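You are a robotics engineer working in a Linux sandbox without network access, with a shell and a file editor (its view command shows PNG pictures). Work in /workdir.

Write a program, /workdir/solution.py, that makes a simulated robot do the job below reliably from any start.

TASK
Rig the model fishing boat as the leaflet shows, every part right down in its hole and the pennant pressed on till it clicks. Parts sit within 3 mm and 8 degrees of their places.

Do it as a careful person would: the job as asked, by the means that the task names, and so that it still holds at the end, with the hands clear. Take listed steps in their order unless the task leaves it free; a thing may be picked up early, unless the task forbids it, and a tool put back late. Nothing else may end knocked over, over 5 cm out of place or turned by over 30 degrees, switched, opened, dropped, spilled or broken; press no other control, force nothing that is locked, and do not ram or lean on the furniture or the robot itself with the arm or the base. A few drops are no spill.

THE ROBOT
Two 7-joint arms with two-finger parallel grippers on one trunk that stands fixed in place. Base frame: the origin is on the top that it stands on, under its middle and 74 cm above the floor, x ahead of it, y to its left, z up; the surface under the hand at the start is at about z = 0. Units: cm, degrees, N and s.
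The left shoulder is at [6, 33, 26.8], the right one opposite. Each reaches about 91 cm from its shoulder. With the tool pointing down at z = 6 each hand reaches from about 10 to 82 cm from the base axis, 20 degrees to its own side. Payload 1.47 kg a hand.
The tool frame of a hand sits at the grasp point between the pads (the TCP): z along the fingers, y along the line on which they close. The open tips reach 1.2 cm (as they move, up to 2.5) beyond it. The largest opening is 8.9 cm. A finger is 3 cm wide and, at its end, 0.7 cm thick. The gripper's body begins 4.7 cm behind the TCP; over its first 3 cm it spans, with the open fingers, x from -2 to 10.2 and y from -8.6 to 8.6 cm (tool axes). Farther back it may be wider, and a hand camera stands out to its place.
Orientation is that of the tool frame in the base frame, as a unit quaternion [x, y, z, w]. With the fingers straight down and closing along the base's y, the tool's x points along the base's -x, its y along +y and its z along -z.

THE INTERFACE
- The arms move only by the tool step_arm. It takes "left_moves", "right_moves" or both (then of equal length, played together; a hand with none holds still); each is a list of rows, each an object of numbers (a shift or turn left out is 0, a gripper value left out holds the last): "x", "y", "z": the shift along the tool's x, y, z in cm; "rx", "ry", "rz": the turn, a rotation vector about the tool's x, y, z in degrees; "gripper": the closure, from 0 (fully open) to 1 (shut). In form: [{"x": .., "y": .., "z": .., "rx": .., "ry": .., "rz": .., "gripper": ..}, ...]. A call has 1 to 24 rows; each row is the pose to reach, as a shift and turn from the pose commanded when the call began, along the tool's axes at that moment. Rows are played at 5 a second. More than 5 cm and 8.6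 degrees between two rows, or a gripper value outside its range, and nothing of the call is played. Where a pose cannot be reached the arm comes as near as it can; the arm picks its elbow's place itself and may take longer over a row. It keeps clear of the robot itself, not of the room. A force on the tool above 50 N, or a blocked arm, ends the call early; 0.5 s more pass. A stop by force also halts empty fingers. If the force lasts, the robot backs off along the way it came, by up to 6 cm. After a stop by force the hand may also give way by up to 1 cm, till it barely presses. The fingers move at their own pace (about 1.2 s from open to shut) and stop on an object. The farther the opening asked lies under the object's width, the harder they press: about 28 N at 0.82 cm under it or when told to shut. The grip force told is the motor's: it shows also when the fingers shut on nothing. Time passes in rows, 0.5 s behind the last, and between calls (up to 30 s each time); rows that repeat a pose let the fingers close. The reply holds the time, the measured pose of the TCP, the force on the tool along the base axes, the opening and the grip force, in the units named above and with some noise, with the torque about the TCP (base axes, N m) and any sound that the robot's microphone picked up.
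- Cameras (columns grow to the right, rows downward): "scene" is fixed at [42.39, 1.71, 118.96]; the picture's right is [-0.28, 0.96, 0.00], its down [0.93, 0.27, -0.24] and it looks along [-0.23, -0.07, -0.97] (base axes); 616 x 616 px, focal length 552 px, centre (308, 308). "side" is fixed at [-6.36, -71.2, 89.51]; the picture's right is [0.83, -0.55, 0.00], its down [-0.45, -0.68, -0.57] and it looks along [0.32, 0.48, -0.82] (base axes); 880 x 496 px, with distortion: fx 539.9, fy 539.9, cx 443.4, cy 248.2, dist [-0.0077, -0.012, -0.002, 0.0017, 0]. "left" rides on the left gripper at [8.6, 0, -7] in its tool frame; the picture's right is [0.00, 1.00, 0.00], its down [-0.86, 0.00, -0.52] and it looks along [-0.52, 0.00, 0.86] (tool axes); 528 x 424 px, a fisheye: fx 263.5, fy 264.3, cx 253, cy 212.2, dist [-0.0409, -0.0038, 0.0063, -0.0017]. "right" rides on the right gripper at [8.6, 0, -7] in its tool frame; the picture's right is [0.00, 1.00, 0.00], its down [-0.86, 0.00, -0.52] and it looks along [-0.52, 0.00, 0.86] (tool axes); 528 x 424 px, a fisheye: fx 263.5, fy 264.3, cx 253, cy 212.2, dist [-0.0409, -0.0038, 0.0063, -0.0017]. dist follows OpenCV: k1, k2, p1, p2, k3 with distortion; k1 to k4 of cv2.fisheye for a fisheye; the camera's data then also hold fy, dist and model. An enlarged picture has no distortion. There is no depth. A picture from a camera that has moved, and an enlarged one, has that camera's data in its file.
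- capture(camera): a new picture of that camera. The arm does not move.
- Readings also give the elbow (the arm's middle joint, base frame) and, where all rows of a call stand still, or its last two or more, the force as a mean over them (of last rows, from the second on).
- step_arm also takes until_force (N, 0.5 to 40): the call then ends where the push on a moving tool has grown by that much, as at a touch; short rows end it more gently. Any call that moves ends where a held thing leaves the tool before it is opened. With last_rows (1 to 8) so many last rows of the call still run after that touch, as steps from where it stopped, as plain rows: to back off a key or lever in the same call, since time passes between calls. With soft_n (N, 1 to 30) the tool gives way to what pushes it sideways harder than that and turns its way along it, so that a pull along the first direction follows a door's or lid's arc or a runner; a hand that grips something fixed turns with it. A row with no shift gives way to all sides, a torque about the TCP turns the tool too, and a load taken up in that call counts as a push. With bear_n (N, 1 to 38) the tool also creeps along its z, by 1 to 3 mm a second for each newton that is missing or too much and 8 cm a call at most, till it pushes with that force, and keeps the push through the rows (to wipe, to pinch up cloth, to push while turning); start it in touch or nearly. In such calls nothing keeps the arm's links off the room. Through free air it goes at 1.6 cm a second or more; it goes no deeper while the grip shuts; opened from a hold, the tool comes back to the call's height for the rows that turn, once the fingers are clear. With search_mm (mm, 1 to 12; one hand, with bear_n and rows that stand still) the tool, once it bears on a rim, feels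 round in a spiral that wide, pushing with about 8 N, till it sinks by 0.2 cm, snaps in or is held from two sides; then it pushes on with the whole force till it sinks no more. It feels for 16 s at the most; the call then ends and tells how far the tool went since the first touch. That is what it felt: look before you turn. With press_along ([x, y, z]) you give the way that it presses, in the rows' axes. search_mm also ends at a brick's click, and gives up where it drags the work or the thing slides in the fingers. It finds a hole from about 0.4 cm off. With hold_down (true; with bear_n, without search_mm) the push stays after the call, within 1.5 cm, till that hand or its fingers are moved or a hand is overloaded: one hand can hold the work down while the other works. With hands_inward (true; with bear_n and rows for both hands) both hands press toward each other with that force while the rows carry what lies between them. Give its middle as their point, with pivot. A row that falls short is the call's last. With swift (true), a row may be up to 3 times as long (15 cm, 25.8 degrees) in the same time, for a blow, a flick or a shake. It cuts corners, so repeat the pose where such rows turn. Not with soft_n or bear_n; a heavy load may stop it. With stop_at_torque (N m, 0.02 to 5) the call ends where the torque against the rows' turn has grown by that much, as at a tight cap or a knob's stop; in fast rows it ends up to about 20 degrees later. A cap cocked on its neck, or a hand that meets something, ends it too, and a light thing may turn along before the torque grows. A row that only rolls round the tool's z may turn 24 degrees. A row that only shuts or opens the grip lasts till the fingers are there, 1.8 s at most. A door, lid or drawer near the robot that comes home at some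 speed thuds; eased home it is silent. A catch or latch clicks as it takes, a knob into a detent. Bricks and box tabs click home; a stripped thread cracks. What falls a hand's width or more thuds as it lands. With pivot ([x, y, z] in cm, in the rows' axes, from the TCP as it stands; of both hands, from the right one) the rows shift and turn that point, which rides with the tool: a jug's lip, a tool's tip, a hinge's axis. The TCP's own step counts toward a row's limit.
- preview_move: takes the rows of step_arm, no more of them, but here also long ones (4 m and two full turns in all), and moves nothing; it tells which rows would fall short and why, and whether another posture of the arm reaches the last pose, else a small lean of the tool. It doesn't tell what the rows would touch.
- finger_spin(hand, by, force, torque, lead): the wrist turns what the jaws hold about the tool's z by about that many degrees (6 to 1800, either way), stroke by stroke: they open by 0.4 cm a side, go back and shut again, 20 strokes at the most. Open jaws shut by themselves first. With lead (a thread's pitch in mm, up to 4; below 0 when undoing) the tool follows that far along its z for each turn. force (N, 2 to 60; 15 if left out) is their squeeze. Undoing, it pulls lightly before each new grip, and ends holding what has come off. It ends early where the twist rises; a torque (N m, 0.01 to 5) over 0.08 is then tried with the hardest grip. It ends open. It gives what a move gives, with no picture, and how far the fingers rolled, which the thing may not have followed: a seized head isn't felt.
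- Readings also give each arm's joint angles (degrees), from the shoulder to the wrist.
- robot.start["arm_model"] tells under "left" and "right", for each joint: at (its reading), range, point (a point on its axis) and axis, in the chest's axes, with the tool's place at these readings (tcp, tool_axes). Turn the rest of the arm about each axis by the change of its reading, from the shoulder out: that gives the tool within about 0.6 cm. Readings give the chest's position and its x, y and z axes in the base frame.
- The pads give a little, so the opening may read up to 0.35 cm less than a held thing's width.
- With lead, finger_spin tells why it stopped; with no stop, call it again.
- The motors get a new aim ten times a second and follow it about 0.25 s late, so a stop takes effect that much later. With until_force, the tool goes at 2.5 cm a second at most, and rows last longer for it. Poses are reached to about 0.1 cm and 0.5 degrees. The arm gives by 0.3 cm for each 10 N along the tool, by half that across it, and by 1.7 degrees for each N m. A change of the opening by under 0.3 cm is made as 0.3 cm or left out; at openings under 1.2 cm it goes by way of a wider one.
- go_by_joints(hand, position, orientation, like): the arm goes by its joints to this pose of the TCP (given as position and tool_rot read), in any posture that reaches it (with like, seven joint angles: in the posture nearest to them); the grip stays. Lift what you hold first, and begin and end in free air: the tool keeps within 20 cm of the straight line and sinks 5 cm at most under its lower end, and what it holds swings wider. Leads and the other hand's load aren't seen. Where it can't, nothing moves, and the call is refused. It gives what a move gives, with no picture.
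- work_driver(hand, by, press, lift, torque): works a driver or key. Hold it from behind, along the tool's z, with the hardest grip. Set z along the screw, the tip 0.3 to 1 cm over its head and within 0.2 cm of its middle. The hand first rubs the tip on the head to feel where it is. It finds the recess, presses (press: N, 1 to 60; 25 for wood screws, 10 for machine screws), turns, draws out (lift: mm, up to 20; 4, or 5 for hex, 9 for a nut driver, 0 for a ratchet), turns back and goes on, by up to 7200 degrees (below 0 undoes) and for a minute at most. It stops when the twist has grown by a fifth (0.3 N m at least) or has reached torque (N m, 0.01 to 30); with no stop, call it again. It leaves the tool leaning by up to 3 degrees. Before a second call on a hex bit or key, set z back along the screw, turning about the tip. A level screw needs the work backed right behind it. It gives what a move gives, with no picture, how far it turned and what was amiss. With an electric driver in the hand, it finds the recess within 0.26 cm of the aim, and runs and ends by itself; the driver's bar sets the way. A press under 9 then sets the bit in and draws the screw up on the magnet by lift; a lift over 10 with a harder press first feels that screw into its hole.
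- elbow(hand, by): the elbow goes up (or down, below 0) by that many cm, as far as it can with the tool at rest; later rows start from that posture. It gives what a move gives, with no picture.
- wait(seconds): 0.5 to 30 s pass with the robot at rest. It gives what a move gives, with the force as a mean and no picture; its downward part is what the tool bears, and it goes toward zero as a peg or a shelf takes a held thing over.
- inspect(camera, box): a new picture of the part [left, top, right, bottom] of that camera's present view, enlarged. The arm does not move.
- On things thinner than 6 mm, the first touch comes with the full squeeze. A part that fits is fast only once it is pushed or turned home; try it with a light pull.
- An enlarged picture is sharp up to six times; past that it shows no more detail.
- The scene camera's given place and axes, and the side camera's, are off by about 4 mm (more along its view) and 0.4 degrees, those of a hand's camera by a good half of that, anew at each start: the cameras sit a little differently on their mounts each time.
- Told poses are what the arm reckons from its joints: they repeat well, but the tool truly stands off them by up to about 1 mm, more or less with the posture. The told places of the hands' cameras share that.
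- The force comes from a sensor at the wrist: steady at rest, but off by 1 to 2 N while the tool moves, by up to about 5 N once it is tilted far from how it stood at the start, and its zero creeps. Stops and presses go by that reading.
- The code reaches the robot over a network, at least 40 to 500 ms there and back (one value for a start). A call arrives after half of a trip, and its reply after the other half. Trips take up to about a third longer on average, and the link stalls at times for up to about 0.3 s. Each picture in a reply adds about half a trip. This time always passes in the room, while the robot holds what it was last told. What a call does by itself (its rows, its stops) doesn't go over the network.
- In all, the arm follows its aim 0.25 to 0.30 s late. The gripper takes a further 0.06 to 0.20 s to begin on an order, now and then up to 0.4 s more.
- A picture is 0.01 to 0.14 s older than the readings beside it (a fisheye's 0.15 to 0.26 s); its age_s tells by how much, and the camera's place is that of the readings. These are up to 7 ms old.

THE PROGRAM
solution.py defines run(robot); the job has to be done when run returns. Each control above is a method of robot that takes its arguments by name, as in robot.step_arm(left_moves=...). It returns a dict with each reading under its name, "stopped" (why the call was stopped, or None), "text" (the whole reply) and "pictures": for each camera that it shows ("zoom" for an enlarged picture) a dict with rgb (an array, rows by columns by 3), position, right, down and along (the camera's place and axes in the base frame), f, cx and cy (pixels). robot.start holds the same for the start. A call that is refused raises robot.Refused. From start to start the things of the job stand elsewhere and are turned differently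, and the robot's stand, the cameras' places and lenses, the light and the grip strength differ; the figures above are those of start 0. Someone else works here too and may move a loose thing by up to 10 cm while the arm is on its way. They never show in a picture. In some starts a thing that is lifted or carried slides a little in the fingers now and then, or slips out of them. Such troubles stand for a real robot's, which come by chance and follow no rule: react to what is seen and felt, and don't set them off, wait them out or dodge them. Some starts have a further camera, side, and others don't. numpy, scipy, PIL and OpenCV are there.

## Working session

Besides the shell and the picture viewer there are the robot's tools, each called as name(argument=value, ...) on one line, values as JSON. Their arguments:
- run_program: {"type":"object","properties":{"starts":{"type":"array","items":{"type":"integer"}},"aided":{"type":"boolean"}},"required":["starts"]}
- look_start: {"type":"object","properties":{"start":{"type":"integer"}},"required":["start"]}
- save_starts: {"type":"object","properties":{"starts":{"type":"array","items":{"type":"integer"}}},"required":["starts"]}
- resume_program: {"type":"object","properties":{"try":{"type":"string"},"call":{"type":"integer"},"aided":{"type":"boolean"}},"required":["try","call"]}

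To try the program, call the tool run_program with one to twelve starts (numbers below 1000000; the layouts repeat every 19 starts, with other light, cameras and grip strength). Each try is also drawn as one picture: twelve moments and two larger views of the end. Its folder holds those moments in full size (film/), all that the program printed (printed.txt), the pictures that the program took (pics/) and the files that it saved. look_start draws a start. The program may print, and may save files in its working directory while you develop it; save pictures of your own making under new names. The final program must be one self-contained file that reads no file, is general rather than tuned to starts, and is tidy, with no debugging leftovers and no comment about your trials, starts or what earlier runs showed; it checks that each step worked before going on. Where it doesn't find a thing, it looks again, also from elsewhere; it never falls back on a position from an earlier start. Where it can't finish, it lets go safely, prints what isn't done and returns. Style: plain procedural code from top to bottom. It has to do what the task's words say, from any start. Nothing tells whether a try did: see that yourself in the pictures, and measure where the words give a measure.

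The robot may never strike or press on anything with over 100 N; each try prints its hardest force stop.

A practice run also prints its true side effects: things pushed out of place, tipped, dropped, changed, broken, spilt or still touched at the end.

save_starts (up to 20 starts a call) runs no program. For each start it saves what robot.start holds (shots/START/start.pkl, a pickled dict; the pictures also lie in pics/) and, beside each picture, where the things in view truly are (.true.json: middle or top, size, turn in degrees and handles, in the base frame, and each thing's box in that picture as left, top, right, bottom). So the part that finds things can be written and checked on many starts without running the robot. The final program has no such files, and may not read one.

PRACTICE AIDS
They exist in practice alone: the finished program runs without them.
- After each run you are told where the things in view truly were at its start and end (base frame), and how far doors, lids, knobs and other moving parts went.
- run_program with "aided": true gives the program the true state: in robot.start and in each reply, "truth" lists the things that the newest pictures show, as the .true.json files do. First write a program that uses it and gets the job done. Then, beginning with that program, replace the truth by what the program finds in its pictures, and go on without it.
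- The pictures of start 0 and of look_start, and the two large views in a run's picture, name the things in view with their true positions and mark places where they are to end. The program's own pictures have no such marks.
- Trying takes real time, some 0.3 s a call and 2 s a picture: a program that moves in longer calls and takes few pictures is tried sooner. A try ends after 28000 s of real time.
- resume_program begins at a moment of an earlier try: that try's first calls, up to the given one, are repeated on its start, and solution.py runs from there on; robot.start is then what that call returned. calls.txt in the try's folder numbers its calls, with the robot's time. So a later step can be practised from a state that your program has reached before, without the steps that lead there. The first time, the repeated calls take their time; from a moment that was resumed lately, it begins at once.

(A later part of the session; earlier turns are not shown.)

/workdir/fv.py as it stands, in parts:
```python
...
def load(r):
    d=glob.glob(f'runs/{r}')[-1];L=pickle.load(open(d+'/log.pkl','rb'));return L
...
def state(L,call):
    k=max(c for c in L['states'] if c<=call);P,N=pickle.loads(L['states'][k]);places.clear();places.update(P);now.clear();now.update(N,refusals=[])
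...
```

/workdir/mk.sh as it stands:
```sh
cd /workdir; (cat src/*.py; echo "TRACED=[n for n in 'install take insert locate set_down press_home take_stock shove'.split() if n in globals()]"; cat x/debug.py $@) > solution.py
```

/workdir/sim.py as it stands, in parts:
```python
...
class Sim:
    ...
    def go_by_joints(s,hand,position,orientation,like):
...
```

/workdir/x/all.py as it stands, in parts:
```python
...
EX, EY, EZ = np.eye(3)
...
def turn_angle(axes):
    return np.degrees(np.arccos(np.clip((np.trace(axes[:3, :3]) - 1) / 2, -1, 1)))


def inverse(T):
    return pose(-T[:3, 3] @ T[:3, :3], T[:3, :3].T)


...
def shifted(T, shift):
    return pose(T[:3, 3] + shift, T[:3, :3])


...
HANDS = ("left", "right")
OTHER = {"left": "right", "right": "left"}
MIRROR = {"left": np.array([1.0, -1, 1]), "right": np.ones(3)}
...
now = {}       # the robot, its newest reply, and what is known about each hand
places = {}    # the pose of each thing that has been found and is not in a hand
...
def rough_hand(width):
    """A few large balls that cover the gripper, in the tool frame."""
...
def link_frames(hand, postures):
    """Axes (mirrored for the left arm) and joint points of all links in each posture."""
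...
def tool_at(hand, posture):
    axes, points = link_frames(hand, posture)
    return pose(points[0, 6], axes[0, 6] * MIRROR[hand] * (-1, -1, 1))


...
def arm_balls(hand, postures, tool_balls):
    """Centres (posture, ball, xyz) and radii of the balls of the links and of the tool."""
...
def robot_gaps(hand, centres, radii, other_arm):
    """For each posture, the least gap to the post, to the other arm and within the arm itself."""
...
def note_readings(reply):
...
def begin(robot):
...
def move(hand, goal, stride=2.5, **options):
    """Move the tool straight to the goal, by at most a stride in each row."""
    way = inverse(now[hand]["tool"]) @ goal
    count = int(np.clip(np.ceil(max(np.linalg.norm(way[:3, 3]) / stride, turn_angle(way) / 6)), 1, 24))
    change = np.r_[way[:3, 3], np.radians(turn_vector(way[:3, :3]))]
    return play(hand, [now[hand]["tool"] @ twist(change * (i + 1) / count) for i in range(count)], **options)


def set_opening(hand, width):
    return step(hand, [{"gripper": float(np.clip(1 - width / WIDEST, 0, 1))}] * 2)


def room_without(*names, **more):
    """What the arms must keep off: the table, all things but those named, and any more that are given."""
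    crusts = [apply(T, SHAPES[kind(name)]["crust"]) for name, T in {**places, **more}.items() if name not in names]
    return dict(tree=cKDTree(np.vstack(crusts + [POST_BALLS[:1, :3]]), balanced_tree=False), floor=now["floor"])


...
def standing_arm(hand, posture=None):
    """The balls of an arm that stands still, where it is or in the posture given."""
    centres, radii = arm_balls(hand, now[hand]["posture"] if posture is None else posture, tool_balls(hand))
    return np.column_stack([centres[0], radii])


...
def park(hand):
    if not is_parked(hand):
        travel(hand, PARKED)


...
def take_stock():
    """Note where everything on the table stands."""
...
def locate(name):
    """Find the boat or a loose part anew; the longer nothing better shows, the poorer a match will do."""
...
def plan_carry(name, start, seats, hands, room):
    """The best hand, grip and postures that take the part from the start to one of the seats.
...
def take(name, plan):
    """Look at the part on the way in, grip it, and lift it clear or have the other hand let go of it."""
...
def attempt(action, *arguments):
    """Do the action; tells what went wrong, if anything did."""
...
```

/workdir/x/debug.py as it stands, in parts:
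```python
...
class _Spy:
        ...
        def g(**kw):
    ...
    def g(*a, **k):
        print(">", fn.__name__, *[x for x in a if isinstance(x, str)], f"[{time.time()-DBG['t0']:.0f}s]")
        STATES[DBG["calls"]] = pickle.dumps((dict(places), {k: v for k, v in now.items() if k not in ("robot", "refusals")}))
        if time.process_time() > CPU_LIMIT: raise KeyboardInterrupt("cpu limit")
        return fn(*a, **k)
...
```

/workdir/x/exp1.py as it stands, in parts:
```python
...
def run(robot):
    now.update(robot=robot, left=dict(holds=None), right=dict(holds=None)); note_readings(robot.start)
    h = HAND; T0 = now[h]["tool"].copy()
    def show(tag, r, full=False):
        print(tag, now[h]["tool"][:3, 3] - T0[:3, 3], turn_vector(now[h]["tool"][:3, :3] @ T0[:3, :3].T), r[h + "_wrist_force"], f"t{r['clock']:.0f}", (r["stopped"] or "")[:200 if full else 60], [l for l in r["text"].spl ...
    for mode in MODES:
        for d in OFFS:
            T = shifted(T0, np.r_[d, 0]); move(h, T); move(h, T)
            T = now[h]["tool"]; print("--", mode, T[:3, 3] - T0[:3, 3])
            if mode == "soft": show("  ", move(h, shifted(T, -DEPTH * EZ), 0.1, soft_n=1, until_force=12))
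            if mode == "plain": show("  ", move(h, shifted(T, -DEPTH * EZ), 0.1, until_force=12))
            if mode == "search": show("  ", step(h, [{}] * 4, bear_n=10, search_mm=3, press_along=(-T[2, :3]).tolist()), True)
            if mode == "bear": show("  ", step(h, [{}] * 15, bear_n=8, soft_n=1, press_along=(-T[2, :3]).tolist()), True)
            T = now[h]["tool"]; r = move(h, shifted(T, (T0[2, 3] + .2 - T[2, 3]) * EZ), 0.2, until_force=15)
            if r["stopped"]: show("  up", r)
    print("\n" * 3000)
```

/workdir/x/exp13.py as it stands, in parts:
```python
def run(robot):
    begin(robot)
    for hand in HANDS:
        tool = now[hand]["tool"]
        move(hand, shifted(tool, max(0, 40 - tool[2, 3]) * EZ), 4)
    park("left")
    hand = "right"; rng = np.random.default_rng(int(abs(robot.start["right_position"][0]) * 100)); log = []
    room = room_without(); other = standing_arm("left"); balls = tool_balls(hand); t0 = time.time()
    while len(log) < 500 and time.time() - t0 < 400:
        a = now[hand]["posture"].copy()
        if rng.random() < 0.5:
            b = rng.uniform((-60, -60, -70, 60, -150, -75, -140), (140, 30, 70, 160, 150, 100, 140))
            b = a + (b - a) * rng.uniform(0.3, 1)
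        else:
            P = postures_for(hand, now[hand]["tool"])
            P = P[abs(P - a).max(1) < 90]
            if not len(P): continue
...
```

run_program(starts=[0,1])

```text
start 0: the program ran to its end; ended at 524 s after 268 calls; force stops 0; side effects: none; picture: runs/040_start0/film.png
truly, at the start (base frame, cm): model boat hull middle [22.3, -0.1, 4.0], turned 110.0 degrees; red mainsail middle [42.2, 29.9, 11.1], turned -112.0 degrees; white jib middle [37.3, 32.5, 8.8], turned -112.0 degrees; yellow mizzen sail middle [31.1, 31.7, 8.2], turned -112.0 degrees; fishing pole middle [29.4, 42.4, 9.8], turned -112.0 degrees; fishing pole middle [34.5, 40.3, 9.8], turned -112.0 degrees; deckhouse middle [40.3, -17.2, 1.9], turned -31.0 degrees; hatch cover middle [43.7, -27.9, 1.2], turned -31.0 degrees; windlass middle [28.1, -48.1, 1.6], turned 83.0 degrees; little cask middle [18.8, -48.9, 1.8], turned 31.0 degrees; rudder middle [25.5, 32.5, 5.1], turned -112.0 degrees; tiller middle [21.2, -26.4, 3.1], turned -112.0 degrees; blue pennant middle [18.6, -32.9, 3.4], turned -112.0 degrees; brown gift bottle middle [39.0, -54.5, 8.3], turned -76.0 degrees; brown gift bottle middle [30.5, -54.5, 8.3], turned -88.0 degrees; fittings rack middle [26.4, -32.2, 1.7], turned -112.0 degrees
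truly, at the end (base frame, cm): model boat hull middle [22.3, -0.1, 4.0], turned 110.0 degrees; red mainsail middle [42.2, 29.9, 11.1], turned -112.0 degrees; white jib middle [37.3, 32.5, 8.8], turned -112.0 degrees; yellow mizzen sail middle [31.1, 31.7, 8.2], turned -112.0 degrees; fishing pole middle [29.4, 42.4, 9.8], turned -112.0 degrees; fishing pole middle [34.5, 40.3, 9.8], turned -112.0 degrees; deckhouse middle [40.3, -17.2, 1.9], turned -31.0 degrees; hatch cover middle [43.7, -27.9, 1.2], turned -31.0 degrees; windlass middle [28.1, -48.1, 1.6], turned 83.0 degrees; little cask middle [18.8, -48.9, 1.8], turned 31.0 degrees; rudder middle [25.5, 32.5, 5.1], turned -112.0 degrees; tiller middle [21.2, -26.4, 3.1], turned -112.0 degrees; blue pennant middle [18.6, -32.9, 3.4], turned -112.0 degrees
264 0

start 1: the program ran to its end; ended at 532 s after 247 calls; force stops 0; side effects: none; picture: runs/040_start1/film.png
truly, at the start (base frame, cm): model boat hull middle [29.8, 26.9, 4.0], turned 16.0 degrees; red mainsail middle [30.8, 52.1, 11.1], turned -126.0 degrees; white jib middle [26.7, 55.9, 8.8], turned -126.0 degrees; yellow mizzen sail middle [20.5, 56.6, 8.2], turned -126.0 degrees; fishing pole middle [21.4, 67.4, 9.8], turned -126.0 degrees; fishing pole middle [25.9, 64.1, 9.8], turned -126.0 degrees; deckhouse middle [43.7, 9.5, 1.7], turned 140.0 degrees; hatch cover middle [39.9, 12.3, 1.2], turned 12.0 degrees; windlass middle [45.5, -12.2, 1.6], turned 41.0 degrees; little cask middle [18.1, -15.6, 1.8], turned -63.0 degrees; rudder middle [15.2, 58.8, 5.1], turned -126.0 degrees; tiller middle [30.5, 2.3, 3.1], turned -88.0 degrees; blue pennant middle [30.7, -4.7, 3.4], turned -88.0 degrees; fittings rack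 middle [37.6, -1.0, 1.7], turned -88.0 degrees; sail rack middle [24.4, 57.8, 1.2], turned -126.0 degrees; leaflet middle [63.6, 22.2, 13.3], turned -91.0 degrees
truly, at the end (base frame, cm): model boat hull middle [29.8, 26.9, 4.0], turned 16.0 degrees; red mainsail middle [30.8, 52.1, 11.1], turned -126.0 degrees; white jib middle [26.7, 55.9, 8.8], turned -126.0 degrees; yellow mizzen sail middle [20.5, 56.6, 8.2], turned -126.0 degrees; fishing pole middle [21.4, 67.4, 9.8], turned -126.0 degrees; fishing pole middle [25.9, 64.1, 9.8], turned -126.0 degrees; deckhouse middle [43.7, 9.5, 1.7], turned 140.0 degrees; hatch cover middle [39.9, 12.3, 1.2], turned 12.0 degrees; windlass middle [45.5, -12.2, 1.6], turned 41.0 degrees; little cask middle [18.1, -15.6, 1.8], turned -63.0 degrees; rudder middle [15.2, 58.8, 5.1], turned -126.0 degrees; tiller middle [30.5, 2.3, 3.1], turned -88.0 degrees; blue pennant middle [30.7, -4.7, 3.4], turned -88.0 degrees
244 1
```

```bash
cd /workdir && cat > /tmp/a.py <<'E'
from fv import *
L=load('039_start95'); state(L,174)
H=pickle.load(open('runs/040_start0/hops.pkl','rb'))+pickle.load(open('runs/040_start1/hops.pkl','rb'))
def smin(hand,q):
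    axes, points = (v[0] for v in link_frames(hand,q))
    spins = np.array([axes[j, :, 1] if j % 2 else axes[j, :, 2] for j in range(7)]) * MIRROR[hand][1]
    return np.linalg.svd(np.vstack([np.cross(spins, points[6] - points).T / 30, spins.T]))[1][-1]
def path(hand,a,b): return min(smin(hand,q) for q in np.linspace(a,b,30))
print('cross J6', sum(a[5]*b[5]<0 for a,b,c,s in H), 'cross J5', sum((abs(a[4])-90)*(abs(b[4])-90)<0 for a,b,c,s in H))
for a,b,c,s in sorted(H,key=lambda h:path('right',h[0],h[1]))[:15]: print(a.round(),b.round(),None if c is None else abs(c-b).max().round(),round(path('right',a,b),3))
for a,b,c,s in H:
    if c is None: print('REF',a.round(),b.round(),round(path('right',a,b),3))
print(np.percentile([abs(c-b).max() for a,b,c,s in H if c is not None],[50,90,95,98,100]))
import re
for st in (95,98,99,89,93,96,97):
  seen=set()
  for l in open(f'runs/039_start{st}/printed.txt'):
    if 'REFUSED' in l:
        hand=l.split()[7]; a,b,o=[np.array(eval(x)) for x in re.findall(r'\[.*?\]',l)]
        if tuple(a) in seen: continue
        seen.add(tuple(a)); S=np.linspace(a,b,30);p=link_frames(hand,S)[1][:,6]
        c,r=arm_balls(hand,S,rough_hand(2))
        print(st,hand,a,b,round(path(hand,a,b),3),'len',np.linalg.norm(p[0]-p[-1]).round(1),'sink',(min(p[0,2],p[-1,2])-p[:,2].min()).round(1),'gap',robot_gaps(hand,c,r,standing_arm(OTHER[hand],o)).min().round(1))
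E
PYTHONPATH=. python3 /tmp/a.py
```

```text
Traceback (most recent call last):
  File "/tmp/a.py", line 1, in <module>
    from fv import *
  File "/workdir/fv.py", line 1, in <module>
    from dev import *
  File "/workdir/dev.py", line 5, in <module>
    exec(compile(source(),'/workdir/x/all.py','exec'))
    ~~~~^^^^^^^^^^^^^^^^^^^^^^^^^^^^^^^^^^^^^^^^^^^^^^
  File "/workdir/x/all.py", line 6, in <module>
    import cv2
ModuleNotFoundError: No module named 'cv2'
```

```bash
cd /workdir && python3 /tmp/a.py
```

```text
cross J6 86 cross J5 66
[137. -31. -39. 123. 102. -23. 102.] [ 93. -25.   6. 128.  85.  -7. 138.] 3.0 0.002
[ 38.  -0. -29.  82. -62. -10.  43.] [  79.  -10.  -49.  113. -109.  -42.   61.] 1.0 0.003
[-28.  20. 124.  99. 132. -49. -21.] [-13.  -0.  91. 106. 119. -55.  25.] 0.0 0.004
[ 69. -10. -53.  91.  -7.  74. -36.] [ 119.    8. -117.   85.    9.   63.  -53.] 6.0 0.005
[  5. -31.  57. 124. 125.   5. -86.] [ 72. -23.   0. 149.  56. -27. -28.] 3.0 0.006
[-12.   0.  91. 106. 119. -55.  24.] [ 28. -25.  38. 105.  26.   1.  -6.] 0.0 0.006
[-54.  -8. 101.  90. -98. -37.  84.] [-35. -34.  71.  98. -74.  23.  96.] 1.0 0.007
[105. -42. -64.  86.  72. -51. -28.] [  80.   31. -105.  103.   98.   25.   14.] 1.0 0.009
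[ 120.   -9. -122.  106.   40.  -23.   35.] [ 52.   6. -72.  91. 119.   3. -37.] 2.0 0.01
[ -4. -14.  12.  87. -44. -19.  81.] [  45.  -15.   -7.   67. -123.   -8.  142.] 5.0 0.011
[ 82. -34.   7. 121.  59. -20. 104.] [ 75. -21. -14. 119.  84. -12.  48.] 3.0 0.015
[-16.   2.  52.  85.  16. -10.  52.] [-26.  -3.  48.  84. -19.  -6.  93.] 2.0 0.015
[  80.   30. -105.  103.   98.   24.   13.] [ 39.  -2. -84. 104.  57.  18. -14.] 1.0 0.016
[-30. -20.  57.  94. -12.  15.  -8.] [-20.   2.  56.  85.  14. -10.  54.] 4.0 0.017
[-37. -22.  16.  87. -86. -10. 115.] [-125.  -42.   38.   75.  -52.  -57.  149.] 6.0 0.018
REF [110. -10. -21.  83. 119.  11. -82.] [ 21.  -0.  11.  92. 135.  61. -47.] 0.148
[  2.21   7.86  15.66  45.77 120.2 ]
95 right [ 50. -40. -28. 145. 109. -43.  28.] [ 39. -32.  -4. 142.  68.  -1.  28.] 0.038 len 30.5 sink 0.0 gap 11.8
95 right [144. -41. -66. 112. 126. -52. -79.] [ 82. -30. -17. 125.  68.   4. -26.] 0.018 len 26.7 sink 0.0 gap 10.6
95 right [105. -36. -33. 125.  86. -19. -43.] [ 72. -29.  -8. 130.  57.  11. -16.] 0.037 len 11.1 sink 0.0 gap 14.4
95 right [100. -34. -29. 126.  91. -17. -45.] [ 63. -27.  -0. 132.  49.  19.  -8.] 0.016 len 13.6 sink 0.0 gap 14.6
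95 right [ 95. -32. -26. 126.  90. -17. -45.] [ 67. -27.  -4. 131.  57.  14. -16.] 0.017 len 12.1 sink 0.0 gap 14.6
95 right [ 140.  -49.  -52.  114.  120.  -49. -107.] [ 88. -36. -15. 124.  72.  -1. -49.] 0.024 len 24.2 sink 0.0 gap 11.0
95 right [108. -40. -30. 119.  95. -20. -75.] [ 76. -33.  -7. 127.  61.   9. -36.] 0.015 len 11.8 sink 0.0 gap 14.3
95 right [123. -44. -37. 116. 104. -25. -92.] [ 63. -29.   3. 129.  49.  24. -23.] 0.006 len 14.6 sink 0.0 gap 13.8
95 right [ 151.  -44.  -51.  101.  120.  -51. -122.] [ 88. -32. -11. 119.  67.   2. -50.] 0.028 len 19.4 sink 0.0 gap 10.7
95 right [ 126.  -35.  -44.  109.  110.  -37. -102.] [ 76. -31. -38. 124.  71.  -2. -60.] 0.025 len 23.4 sink 0.0 gap 12.5
95 right [  93.  -67.  -63.  115.  123.  -66. -120.] [ 54. -38. -42. 123.  73. -22. -64.] 0.093 len 29.9 sink 0.0 gap 8.6
95 right [ 114.  -50.  -84.  100.  116.  -59. -122.] [ 61. -25. -49. 115.  64. -14. -59.] 0.089 len 31.4 sink 0.0 gap 9.6
95 right [ 121.  -51.  -93.   96.  118.  -62. -122.] [ 58. -22. -50. 116.  58.  -9. -51.] 0.093 len 34.2 sink 0.0 gap 9.2
98 left [ 79. -11. -26. 147.  57.  22. -60.] [103. -29. -28. 151. 101. -20. -93.] 0.002 len 8.0 sink 0.0 gap 11.9
98 left [ 83. -20. -16. 161.  59.  -4. -66.] [ 133.  -52.  -32.  157.  152.  -70. -133.] 0.048 len 27.8 sink 0.0 gap 4.6
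98 left [ 72. -65.   6. 167.  88.   4. -70.] [ 133.  -52.  -32.  157.  152.  -70. -133.] 0.034 len 29.4 sink 0.1 gap 4.0
98 left [ 77. -64.   4. 166.  95.  -2. -74.] [ 133.  -52.  -32.  157.  152.  -70. -133.] 0.04 len 29.1 sink 0.1 gap 4.5
99 right [58. 36. 15. 59. 11. 68. 85.] [  54.  -41.  -14.  152.  -21.   55. -131.] 0.195 len 49.8 sink 0.0 gap 9.4
99 right [ 43. -28. -23. 138.  97. -15. -85.] [ 42. -14.  -5. 129.  57.  14. -64.] 0.004 len 29.9 sink 0.0 gap 14.7
89 left [ 90. -60.  32. 130. -24. 117. -85.] [ 97. -84.  19. 141. -13.  86. -84.] 0.519 len 5.6 sink 0.3 gap 8.6
93 left [ 84. -48.  47. 152. -12.  89. -65.] [133. -76.  39. 141. -19.  98. -87.] 0.406 len 23.3 sink 0.0 gap 5.3
96 left [130.  14. -97. 144.  30.  31. 150.] [104.  -2. -77. 106.  25.  25. 118.] 0.047 len 40.3 sink 0.0 gap 16.7
97 right [ 73.  17. -95. 140.  39.  34. -34.] [ 51. -11. -66. 136.  31.  35. -66.] 0.059 len 13.0 sink 0.7 gap 16.7
```

```bash
cd /workdir && cat > /tmp/a.py <<'E'
from fv import *
import re
L=load('039_start95'); state(L,174)
print(sorted(L['states'])); print(now['right']['posture'], now['right']['tool'])
for st in (95,98,99,89,93,96,97):
  seen=set()
  for l in open(f'runs/039_start{st}/printed.txt'):
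    if 'REFUSED' in l:
        hand=l.split()[7]; a,b,o=[np.array(eval(x)) for x in re.findall(r'\[.*?\]',l)]
        if tuple(a) in seen: continue
        seen.add(tuple(a)); A=tool_at(hand,a);B=tool_at(hand,b)
        print(st,hand,A[:3,3].round(),A[:3,2].round(2),B[:3,3].round(),B[:3,2].round(2),turn_angle(inverse(A)@B).round(), 'elbow',link_frames(hand,a)[1][0,3].round(),link_frames(hand,b)[1][0,3].round())
E
python3 /tmp/a.py; ls runs/039_start95
```

```text
[2, 29, 41, 57, 68, 84, 87, 94, 108, 112, 125, 153, 162, 173, 189, 201, 212, 223, 234]
[ 32.6 -50.6 -47.5 144.3 144.3 -77.7  36.5] [[ -0.86   0.5    0.    18.51]
 [  0.5    0.86  -0.   -48.69]
 [ -0.     0.    -1.    22.38]
 [  0.     0.     0.     1.  ]]
95 right [ 45. -39.  32.] [ 0.78 -0.13 -0.62] [ 50. -12.  44.] [ 0.77  0.55 -0.34] 72.0 elbow [ -2. -46.  52.] [ -2. -40.  54.]
95 right [38.  2. 32.] [ 0.27  0.57 -0.77] [35. 10. 57.] [ 0.31  0.94 -0.12] 51.0 elbow [ 23. -39.  50.] [  6. -43.  55.]
95 right [40.  5. 53.] [ 0.5   0.86 -0.14] [31. 12. 52.] [ 0.24  0.93 -0.28] 24.0 elbow [ 12. -45.  53.] [  4. -42.  55.]
95 right [39.  6. 52.] [ 0.49  0.86 -0.17] [29. 13. 47.] [ 0.17  0.88 -0.45] 31.0 elbow [ 11. -45.  54.] [  2. -41.  55.]
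95 right [40.  5. 52.] [ 0.53  0.83 -0.18] [31. 12. 49.] [ 0.21  0.91 -0.36] 26.0 elbow [  9. -44.  54.] [  3. -41.  55.]
95 right [35.  5. 40.] [ 0.25  0.77 -0.58] [30.  8. 64.] [0.27 0.96 0.02] 39.0 elbow [ 24. -43.  48.] [  7. -46.  53.]
95 right [38.  5. 60.] [ 0.44  0.9  -0.03] [28. 11. 59.] [ 0.2   0.97 -0.14] 20.0 elbow [ 13. -47.  52.] [  4. -44.  54.]
95 right [35.  7. 57.] [ 0.33  0.94 -0.1 ] [24. 14. 50.] [ 0.08  0.9  -0.43] 27.0 elbow [ 18. -46.  51.] [  1. -41.  55.]
95 right [32. 10. 48.] [ 0.22  0.85 -0.49] [26. 12. 67.] [0.17 0.99 0.03] 32.0 elbow [ 24. -38.  50.] [  7. -44.  54.]
95 right [40.  6. 52.] [ 0.51  0.8  -0.31] [ 56. -11.  53.] [ 0.72  0.67 -0.14] 18.0 elbow [ 17. -42.  53.] [  6. -45.  54.]
95 right [ 49. -39.  27.] [ 0.47  0.36 -0.81] [ 58. -47.  55.] [ 1.   -0.04 -0.09] 58.0 elbow [ 12. -59.  40.] [  0. -47.  52.]
95 right [ 59. -38.  25.] [ 0.52  0.11 -0.85] [ 64. -41.  56.] [ 0.99  0.06 -0.1 ] 53.0 elbow [ 20. -51.  46.] [  5. -43.  55.]
95 right [ 59. -38.  21.] [ 0.4   0.07 -0.91] [ 65. -41.  54.] [ 0.99  0.08 -0.15] 58.0 elbow [ 22. -50.  45.] [  5. -42.  55.]
98 left [31. -5. 17.] [-0.02 -0.61 -0.79] [29. -3. 24.] [ 0.34 -0.68 -0.65] 22.0 elbow [ 8. 34. 56.] [11. 42. 55.]
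98 left [28. -3. 17.] [ 0.23 -0.6  -0.76] [11. 20. 20.] [ 0.01 -0.05 -1.  ] 37.0 elbow [ 7. 38. 56.] [22. 46. 48.]
98 left [20.  0. 40.] [ 0.21 -0.95 -0.22] [11. 20. 20.] [ 0.01 -0.05 -1.  ] 75.0 elbow [-2. 56. 44.] [22. 46. 48.]
98 left [20.  0. 40.] [ 0.24 -0.95 -0.21] [11. 20. 20.] [ 0.01 -0.05 -1.  ] 76.0 elbow [ 0. 56. 44.] [22. 46. 48.]
99 right [27. 35. 33.] [-0.19  0.4  -0.9 ] [ 34. -14.  25.] [ 0.28  0.07 -0.96] 155.0 elbow [ 16. -14.  48.] [ -2. -46.  52.]
99 right [ 55. -30.  37.] [ 0.89  0.17 -0.43] [52. -0. 39.] [ 0.53  0.67 -0.53] 51.0 elbow [  0. -41.  55.] [  5. -35.  57.]
89 left [ 5. 21. 44.] [ 0.77 -0.01 -0.64] [ 2. 17. 46.] [ 0.37 -0.65 -0.67] 46.0 elbow [ 3. 56. 45.] [ 8. 62. 35.]
93 left [ 4. 14. 25.] [ 0.77  0.02 -0.64] [-7. 25. 42.] [ 0.31 -0.79 -0.53] 61.0 elbow [ 0. 52. 49.] [22. 55. 38.]
96 left [42. 11. 11.] [ 0.13 -0.11 -0.98] [63.  3. 45.] [ 0.6  -0.53 -0.61] 52.0 elbow [ 6. 25. 55.] [11. 32. 56.]
97 right [ 48. -49.  13.] [ 0.23 -0.02 -0.97] [ 53. -40.  19.] [ 0.39  0.36 -0.85] 48.0 elbow [ 13. -27.  55.] [  8. -39.  56.]
calls.txt
film
film.png
log.pkl
pics
printed.txt
solution.py
```

```bash
cd /workdir && cat > x/exp14.py <<'E'

def run(robot):
    begin(robot)
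    for hand in HANDS:
        tool = now[hand]["tool"]
        move(hand, shifted(tool, max(0, 40 - tool[2, 3]) * EZ), 4)
    park("left")
    hand = "right"
    def hop(b):
        b = np.array(b, float); goal = tool_at(hand, b); a = now[hand]["posture"]
        try:
            r = note_readings(robot.go_by_joints(hand=hand, position=goal[:3, 3].tolist(), like=b.tolist(), orientation=Rotation.from_matrix(goal[:3, :3]).as_quat().tolist()))
            print("ok ", a.round(), b.round(), now[hand]["posture"].round()); return True
        except robot.Refused as e:
            print("REF", a.round(), b.round(), e)
    A = np.array([100, -34, -29, 126, 91, -17, -45.]); B = np.array([63, -27, 0, 132, 49, 19, -8.])
    for w in (8.8, 1.9):
        set_opening(hand, w); print("width", w)
        attempt(travel, hand, B)
        hop(A); hop(B); hop(A)
        for s in (0.25, 0.5, 0.75, 1): hop(A + (B - A) * s)
        hop(A); hop(A + (B - A) * 1.5); hop(A); hop([50, -20, 0, 110, 10, 60, -10]); hop(A)
        hop([140, -49, -52, 114, 120, -49, -107]); hop([88, -36, -15, 124, 72, -1, -49]); hop(B)
        hop([43, -28, -23, 138, 97, -15, -85]); hop([42, -14, -5, 129, 57, 14, -64])
E
sh mk.sh x/exp14.py
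```

```text
(no output)
```

run_program(starts=[95])

```text
start 95: the program ran to its end; ended at 81 s after 43 calls; force stops 0; side effects: none; picture: runs/041_start95/film.png
truly, at the start (base frame, cm): model boat hull middle [22.3, -0.1, 4.0], turned 110.0 degrees; red mainsail middle [42.2, 29.9, 11.1], turned -112.0 degrees; white jib middle [37.3, 32.5, 8.8], turned -112.0 degrees; yellow mizzen sail middle [31.1, 31.7, 8.2], turned -112.0 degrees; fishing pole middle [29.4, 42.4, 9.8], turned -112.0 degrees; fishing pole middle [34.5, 40.3, 9.8], turned -112.0 degrees; deckhouse middle [40.3, -17.2, 1.9], turned -31.0 degrees; hatch cover middle [43.7, -27.9, 1.2], turned -31.0 degrees; windlass middle [28.1, -48.1, 1.6], turned 83.0 degrees; little cask middle [18.8, -48.9, 1.8], turned 31.0 degrees; rudder middle [25.5, 32.5, 5.1], turned -112.0 degrees; tiller middle [21.2, -26.4, 3.1], turned -112.0 degrees; blue pennant middle [18.6, -32.9, 3.4], turned -112.0 degrees; leaflet middle [60.3, -8.9, 13.3], turned -84.0 degrees; brown gift bottle middle [39.0, -54.5, 8.3], turned -76.0 degrees; brown gift bottle middle [30.5, -54.5, 8.3], turned -88.0 degrees
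truly, at the end (base frame, cm): model boat hull middle [22.3, -0.1, 4.0], turned 110.0 degrees; red mainsail middle [42.2, 29.9, 11.1], turned -112.0 degrees; white jib middle [37.3, 32.5, 8.8], turned -112.0 degrees; yellow mizzen sail middle [31.1, 31.7, 8.2], turned -112.0 degrees; fishing pole middle [29.4, 42.4, 9.8], turned -112.0 degrees; fishing pole middle [34.5, 40.3, 9.8], turned -112.0 degrees; deckhouse middle [40.3, -17.2, 1.9], turned -31.0 degrees; hatch cover middle [43.7, -27.9, 1.2], turned -31.0 degrees; windlass middle [28.1, -48.1, 1.6], turned 83.0 degrees; little cask middle [18.8, -48.9, 1.8], turned 31.0 degrees; rudder middle [25.5, 32.5, 5.1], turned -112.0 degrees; tiller middle [21.2, -26.4, 3.1], turned -112.0 degrees; blue pennant middle [18.6, -32.9, 3.4], turned -112.0 degrees; leaflet middle [60.3, -8.9, 13.3], turned -84.0 degrees
.] [ 140.  -49.  -52.  114.  120.  -49. -107.]
ok  [ 140.  -49.  -52.  114.  120.  -49. -107.] [ 88. -36. -15. 124.  72.  -1. -49.] [ 88. -36. -15. 124.  72.  -1. -49.]
ok  [ 88. -36. -15. 124.  72.  -1. -49.] [ 63. -27.   0. 132.  49.  19.  -8.] [ 62. -27.   1. 132.  50.  19.  -8.]
ok  [ 62. -27.   1. 132.  50.  19.  -8.] [ 43. -28. -23. 138.  97. -15. -85.] [ 44. -28. -24. 138.  98. -16. -86.]
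ok  [ 44. -28. -24. 138.  98. -16. -86.] [ 42. -14.  -5. 129.  57.  14. -64.] [ 42. -14.  -5. 129.  56.  14. -64.]
width 1.9
ok  [ 62. -27.   1. 132.  50.  19.  -9.] [100. -34. -29. 126.  91. -17. -45.] [ 97. -33. -28. 126.  92. -15. -45.]
ok  [ 97. -33. -28. 126.  92. -15. -45.] [ 63. -27.   0. 132.  49.  19.  -8.] [ 62. -27.   1. 132.  49.  19.  -8.]
ok  [ 62. -27.   1. 132.  49.  19.  -8.] [100. -34. -29. 126.  91. -17. -45.] [ 97. -33. -27. 126.  91. -15. -44.]
ok  [ 97. -33. -27. 126.  91. -15. -44.] [ 91. -32. -22. 128.  80.  -8. -36.] [ 91. -32. -22. 127.  84.  -8. -39.]
ok  [ 91. -32. -22. 127.  84.  -8. -39.] [ 82. -30. -14. 129.  70.   1. -26.] [ 80. -30. -14. 129.  70.   2. -26.]
ok  [ 80. -30. -14. 129.  70.   2. -26.] [ 72. -29.  -7. 130.  60.  10. -17.] [ 72. -29.  -7. 130.  60.  10. -18.]
ok  [ 72. -29.  -7. 130.  60.  10. -18.] [ 63. -27.   0. 132.  49.  19.  -8.] [ 64. -27.  -1. 132.  49.  19.  -8.]
ok  [ 64. -27.  -1. 132.  49.  19.  -8.] [100. -34. -29. 126.  91. -17. -45.] [ 97. -33. -27. 126.  92. -16. -45.]
ok  [ 97. -33. -27. 126.  92. -16. -45.] [ 44. -24.  14. 135.  28.  37.  10.] [ 44. -24.  14. 135.  28.  37.  10.]
ok  [ 44. -24.  14. 135.  28.  37.  10.] [100. -34. -29. 126.  91. -17. -45.] [ 97. -33. -27. 127.  90. -15. -43.]
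ok  [ 97. -33. -27. 127.  90. -15. -43.] [ 50. -20.   0. 110.  10.  60. -10.] [ 50. -20.   0. 110.  10.  60. -10.]
ok  [ 50. -20.   0. 110.  10.  60. -10.] [100. -34. -29. 126.  91. -17. -45.] [ 98. -33. -28. 125.  94. -16. -48.]
ok  [ 98. -33. -28. 125.  94. -16. -48.] [ 140.  -49.  -52.  114.  120.  -49. -107.] [ 140.  -49.  -52.  114.  120.  -49. -107.]
ok  [ 140.  -49.  -52.  114.  120.  -49. -107.] [ 88. -36. -15. 124.  72.  -1. -49.] [ 88. -36. -15. 124.  72.  -1. -50.]
ok  [ 88. -36. -15. 124.  72.  -1. -50.] [ 63. -27.   0. 132.  49.  19.  -8.] [ 62. -27.   1. 132.  50.  20.  -8.]
ok  [ 62. -27.   1. 132.  50.  20.  -8.] [ 43. -28. -23. 138.  97. -15. -85.] [ 44. -28. -23. 139.  95. -15. -83.]
ok  [ 44. -28. -23. 139.  95. -15. -83.] [ 42. -14.  -5. 129.  57.  14. -64.] [ 42. -14.  -5. 129.  57.  14. -64.]
```

```bash
cd /workdir && python3 - <<'E'
s=open('x/exp13.py').read()
s=s.replace('''    park("left")
''','''    take_stock(); locate("cask"); p = plan_carry("cask", places["cask"], [], ["right"], dict(room_without("cask"), spare=0)); take("cask", p)
    hand = "right"
    move(hand, shifted(now[hand]["tool"], (15, 0, 22)))
    def hop(b):
        b = np.array(b, float); goal = tool_at(hand, b); a = now[hand]["posture"]
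        try:
            r = note_readings(robot.go_by_joints(hand=hand, position=goal[:3, 3].tolist(), like=b.tolist(), orientation=Rotation.from_matrix(goal[:3, :3]).as_quat().tolist()))
            print("ok ", a.round(), b.round(), now[hand]["posture"].round()); return True
        except robot.Refused as e:
            print("REF", a.round(), b.round(), e)
    A = np.array([100, -34, -29, 126, 91, -17, -45.]); B = np.array([63, -27, 0, 132, 49, 19, -8.])
    attempt(travel, hand, B)
    hop(A); hop(B); hop(A)
    for s in (0.25, 0.5, 0.75, 1): hop(A + (B - A) * s)
    hop(A); hop(A + (B - A) * 1.5); hop(A); hop([50, -20, 0, 110, 10, 60, -10])
''').replace('< 400','< 500').replace('< 500 and','< 900 and')
s+='    print("\\n"*3000)\n'
open('x/exp15.py','w').write(s)
E
sh mk.sh x/exp15.py
```

```text
(no output)
```

run_program(starts=[95])

```text
start 95: the program crashed; ended at 43 s after 29 calls; force stops 0; side effects: none; picture: runs/042_start95/film.png
truly, at the start (base frame, cm): model boat hull middle [22.3, -0.1, 4.0], turned 110.0 degrees; red mainsail middle [42.2, 29.9, 11.1], turned -112.0 degrees; white jib middle [37.3, 32.5, 8.8], turned -112.0 degrees; yellow mizzen sail middle [31.1, 31.7, 8.2], turned -112.0 degrees; fishing pole middle [29.4, 42.4, 9.8], turned -112.0 degrees; fishing pole middle [34.5, 40.3, 9.8], turned -112.0 degrees; deckhouse middle [40.3, -17.2, 1.9], turned -31.0 degrees; hatch cover middle [43.7, -27.9, 1.2], turned -31.0 degrees; windlass middle [28.1, -48.1, 1.6], turned 83.0 degrees; little cask middle [18.8, -48.9, 1.8], turned 31.0 degrees; rudder middle [25.5, 32.5, 5.1], turned -112.0 degrees; tiller middle [21.2, -26.4, 3.1], turned -112.0 degrees; blue pennant middle [18.6, -32.9, 3.4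], turned -112.0 degrees; leaflet middle [60.3, -8.9, 13.3], turned -84.0 degrees; brown gift bottle middle [39.0, -54.5, 8.3], turned -76.0 degrees; brown gift bottle middle [30.5, -54.5, 8.3], turned -88.0 degrees
truly, at the end (base frame, cm): model boat hull middle [22.3, -0.1, 4.0], turned 110.0 degrees; red mainsail middle [42.2, 29.9, 11.1], turned -112.0 degrees; white jib middle [37.3, 32.5, 8.8], turned -112.0 degrees; yellow mizzen sail middle [31.1, 31.7, 8.2], turned -112.0 degrees; fishing pole middle [29.4, 42.4, 9.8], turned -112.0 degrees; fishing pole middle [34.5, 40.3, 9.8], turned -112.0 degrees; deckhouse middle [40.3, -17.2, 1.9], turned -31.0 degrees; hatch cover middle [43.7, -27.9, 1.2], turned -31.0 degrees; windlass middle [28.1, -48.1, 1.6], turned 83.0 degrees; little cask middle [18.8, -48.9, 1.8], turned 31.0 degrees; rudder middle [25.5, 32.5, 5.1], turned -112.0 degrees; tiller middle [21.2, -26.4, 3.1], turned -112.0 degrees; blue pennant middle [18.6, -32.9, 3.4], turned -112.0 degrees; bottle carrier middle [26.0, -82.0, 11.2], turned -90.0 degrees; yellow gift bottle middle [22.0, -63.3, 8.3], turned -100.0 degrees; yellow gift bottle middle [30.5, -63.3, 8.3], turned -88.0 degrees
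> take_stock [2s]
  search hull [3, 4, 8, 9, 10] [(1.23, [22.2, -0.0, 4.1], 1.0), (0.63, [24.5, -8.1, 4.1], 1.0), (0.52, [28.0, 32.1, 4.1], 1.0)]
  search fittings_rack [3, 4, 8, 9, 10] [(1.29, [26.5, -32.2, 1.6], 1.0), (0.86, [35.0, 34.8, 1.7], 1.0), (0.81, [30.5, 32.9, 1.7], 1.0)]
  search sail_rack [3, 4, 8, 9, 10] [(1.22, [34.5, 33.9, 1.2], 1.0), (0.68, [61.4, -19.3, 1.2], 1.0), (0.45, [48.0, 95.6, 1.2], 1.0)]
  search bottle [3, 4, 8, 9, 10] [(1.11, [30.6, -54.6, 8.2], 1.0), (1.06, [39.2, -54.6, 8.2], 1.0), (0.89, [22.3, -54.2, 8.3], 1.0)]
  search deckhouse [3, 4, 8, 9, 10] [(1.19, [40.2, -17.1, 1.9], 1.0), (0.36, [38.4, -53.7, 1.9], 1.0)]
  search hatch [3, 4, 8, 9, 10] [(1.04, [43.7, -27.9, 1.2], 1.0), (0.3, [33.0, -6.6, 1.7], 0.4)]
  search windlass [3, 4, 8, 9, 10] [(0.93, [28.2, -48.0, 1.6], 1.0), (0.45, [33.6, -26.6, 1.6], 0.6)]
  search cask [3, 4, 8, 9, 10] [(0.83, [18.9, -48.9, 1.8], 1.0), (0.47, [26.4, 34.2, 1.8], -1.0), (0.41, [28.9, 42.3, 1.8], 1.0)]
> locate cask [60s]
Traceback (most recent call last):
  File "solution.py", line 2236, in run
    take_stock(); locate("cask"); p = plan_carry("cask", places["cask"], [], ["right"], dict(room_without("cask"), spare=0)); take("cask", p)
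                  ~~~~~~^^^^^^^^
  File "solution.py", line 2188, in g
    return fn(*a, **k)
  File "solution.py", line 1466, in locate
    for looks, match in enumerate(sightings(name)):
                        ~~~~~~~~~^^^^^^^^^^^^^^^^^
  File "solution.py", line 1445, in sightings
    below = middle_of(name, now["lost"][name]) * (1, 1, 0)
                            ~~~~~~~~~~~^^^^^^
KeyError: 'cask'
```

```bash
cd /workdir && sed -i 's/take_stock(); locate("cask");/take_stock(); now["lost"]["cask"] = places["cask"]; locate("cask");/' x/exp15.py && sh mk.sh x/exp15.py
```

```text
(no output)
```

run_program(starts=[95])

```text
start 95: the program ran to its end; ended at 584 s after 307 calls; force stops 0; side effects: boat cask is still touched; picture: runs/043_start95/film.png
truly, at the start (base frame, cm): model boat hull middle [22.3, -0.1, 4.0], turned 110.0 degrees; red mainsail middle [42.2, 29.9, 11.1], turned -112.0 degrees; white jib middle [37.3, 32.5, 8.8], turned -112.0 degrees; yellow mizzen sail middle [31.1, 31.7, 8.2], turned -112.0 degrees; fishing pole middle [29.4, 42.4, 9.8], turned -112.0 degrees; fishing pole middle [34.5, 40.3, 9.8], turned -112.0 degrees; deckhouse middle [40.3, -17.2, 1.9], turned -31.0 degrees; hatch cover middle [43.7, -27.9, 1.2], turned -31.0 degrees; windlass middle [28.1, -48.1, 1.6], turned 83.0 degrees; little cask middle [18.8, -48.9, 1.8], turned 31.0 degrees; rudder middle [25.5, 32.5, 5.1], turned -112.0 degrees; tiller middle [21.2, -26.4, 3.1], turned -112.0 degrees; blue pennant middle [18.6, -32.9, 3.4], turned -112.0 degrees; leaflet middle [60.3, -8.9, 13.3], turned -84.0 degrees; brown gift bottle middle [39.0, -54.5, 8.3], turned -76.0 degrees; brown gift bottle middle [30.5, -54.5, 8.3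], turned -88.0 degrees
truly, at the end (base frame, cm): model boat hull middle [22.3, -0.1, 4.0], turned 110.0 degrees; red mainsail middle [42.2, 29.9, 11.1], turned -112.0 degrees; white jib middle [37.3, 32.5, 8.8], turned -112.0 degrees; yellow mizzen sail middle [31.1, 31.7, 8.2], turned -112.0 degrees; fishing pole middle [29.4, 42.4, 9.8], turned -112.0 degrees; fishing pole middle [34.5, 40.3, 9.8], turned -112.0 degrees; deckhouse middle [40.3, -17.2, 1.9], turned -31.0 degrees; hatch cover middle [43.7, -27.9, 1.2], turned -31.0 degrees; windlass middle [28.1, -48.1, 1.6], turned 83.0 degrees; little cask middle [61.2, -33.8, 59.5], turned -120.0 degrees; rudder middle [25.5, 32.5, 5.1], turned -112.0 degrees; tiller middle [21.2, -26.4, 3.1], turned -112.0 degrees; blue pennant middle [18.6, -32.9, 3.4], turned -112.0 degrees
```

```bash
cd /workdir && grep "^ok\|REF\|Trouble" runs/043_start95/printed.txt | cut -c1-150; cat > /tmp/a.py <<'E'
from fv import *
L=load('039_start95'); state(L,174)
H=pickle.load(open('runs/043_start95/hops.pkl','rb'))
print(len(H), sum(h[2] is None for h in H))
def feats(a,b):
    T=np.array([tool_at('right',q) for q in np.linspace(a,b,30)]); g=T[:,2,:3]
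    ang=lambda u,v: np.degrees(np.arccos((u@v).clip(-1,1)))
    d0=ang(g,g[0]); d1=ang(g,g[-1]); p=T[:,:3,3]
    R=Rotation.from_matrix(T[:,:3,:3]); sl=R[0]*Rotation.from_rotvec(np.outer(np.linspace(0,1,30),(R[0].inv()*R[-1]).as_rotvec()))
    return np.array([d0[-1], d0.max()-d0[-1], (d0+d1-d0[-1]).max(), np.degrees((sl.inv()*R).magnitude()).max(), np.degrees((R[0].inv()*R[-1]).magnitude()), abs(a-b).max(), np.linalg.norm(p[0]-p[-1])])
F=np.array([feats(a,b) for a,b,c,s in H]); ref=np.array([h[2] is None for h in H])
for m in (ref,~ref):
    if m.any(): print(np.percentile(F[m],[0,10,50,90,100],axis=0).round(1))
E
python3 /tmp/a.py
```

```text
REF [ 62. -27.   1. 132.  50.  19.  -9.] [100. -34. -29. 126.  91. -17. -45.] it found no way there; nothing moved
ok  [ 62. -27.   1. 132.  50.  19.  -9.] [ 63. -27.   0. 132.  49.  19.  -8.] [ 62. -27.   1. 132.  50.  19.  -9.]
REF [ 62. -27.   1. 132.  50.  19.  -9.] [100. -34. -29. 126.  91. -17. -45.] it found no way there; nothing moved
ok  [ 62. -27.   1. 132.  50.  19.  -9.] [ 91. -32. -22. 128.  80.  -8. -36.] [ 91. -32. -22. 127.  82.  -8. -37.]
ok  [ 91. -32. -22. 127.  82.  -8. -37.] [ 82. -30. -14. 129.  70.   1. -26.] [ 80. -30. -13. 129.  71.   2. -27.]
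ok  [ 80. -30. -13. 129.  71.   2. -27.] [ 72. -29.  -7. 130.  60.  10. -17.] [ 71. -29.  -6. 130.  60.  11. -18.]
ok  [ 71. -29.  -6. 130.  60.  11. -18.] [ 63. -27.   0. 132.  49.  19.  -8.] [ 63. -27.   0. 132.  48.  19.  -8.]
REF [ 63. -27.   0. 132.  48.  19.  -8.] [100. -34. -29. 126.  91. -17. -45.] it found no way there; nothing moved
ok  [ 63. -27.   0. 132.  48.  19.  -8.] [ 44. -24.  14. 135.  28.  37.  10.] [ 44. -24.  15. 135.  28.  37.  10.]
REF [ 44. -24.  15. 135.  28.  37.  10.] [100. -34. -29. 126.  91. -17. -45.] it found no way there; nothing moved
ok  [ 44. -24.  15. 135.  28.  37.  10.] [ 50. -20.   0. 110.  10.  60. -10.] [ 49. -20.   1. 110.  10.  60. -11.]
243 31
[[  2.4   0.    0.1   1.6   3.7  44.4   3.8]
 [  9.7   0.    0.5   3.5  11.5  55.3   7. ]
 [ 75.8   0.    4.8   7.8  83.9  79.8  24.2]
 [133.4   2.3  17.8  24.1 163.2 132.9  52.8]
 [165.2  36.3 110.5 176.1 172.6 179.6  70. ]]
[[  0.4   0.    0.    0.    3.    5.8   0.6]
 [  3.6   0.    0.    0.2   6.8  14.    4.6]
 [ 12.7   0.    0.2   2.1  16.4  51.2  11.8]
 [ 67.2   0.    2.5   9.   88.5  81.   46.3]
 [128.9   5.2  15.5  22.9 134.8 126.9  64.1]]
```

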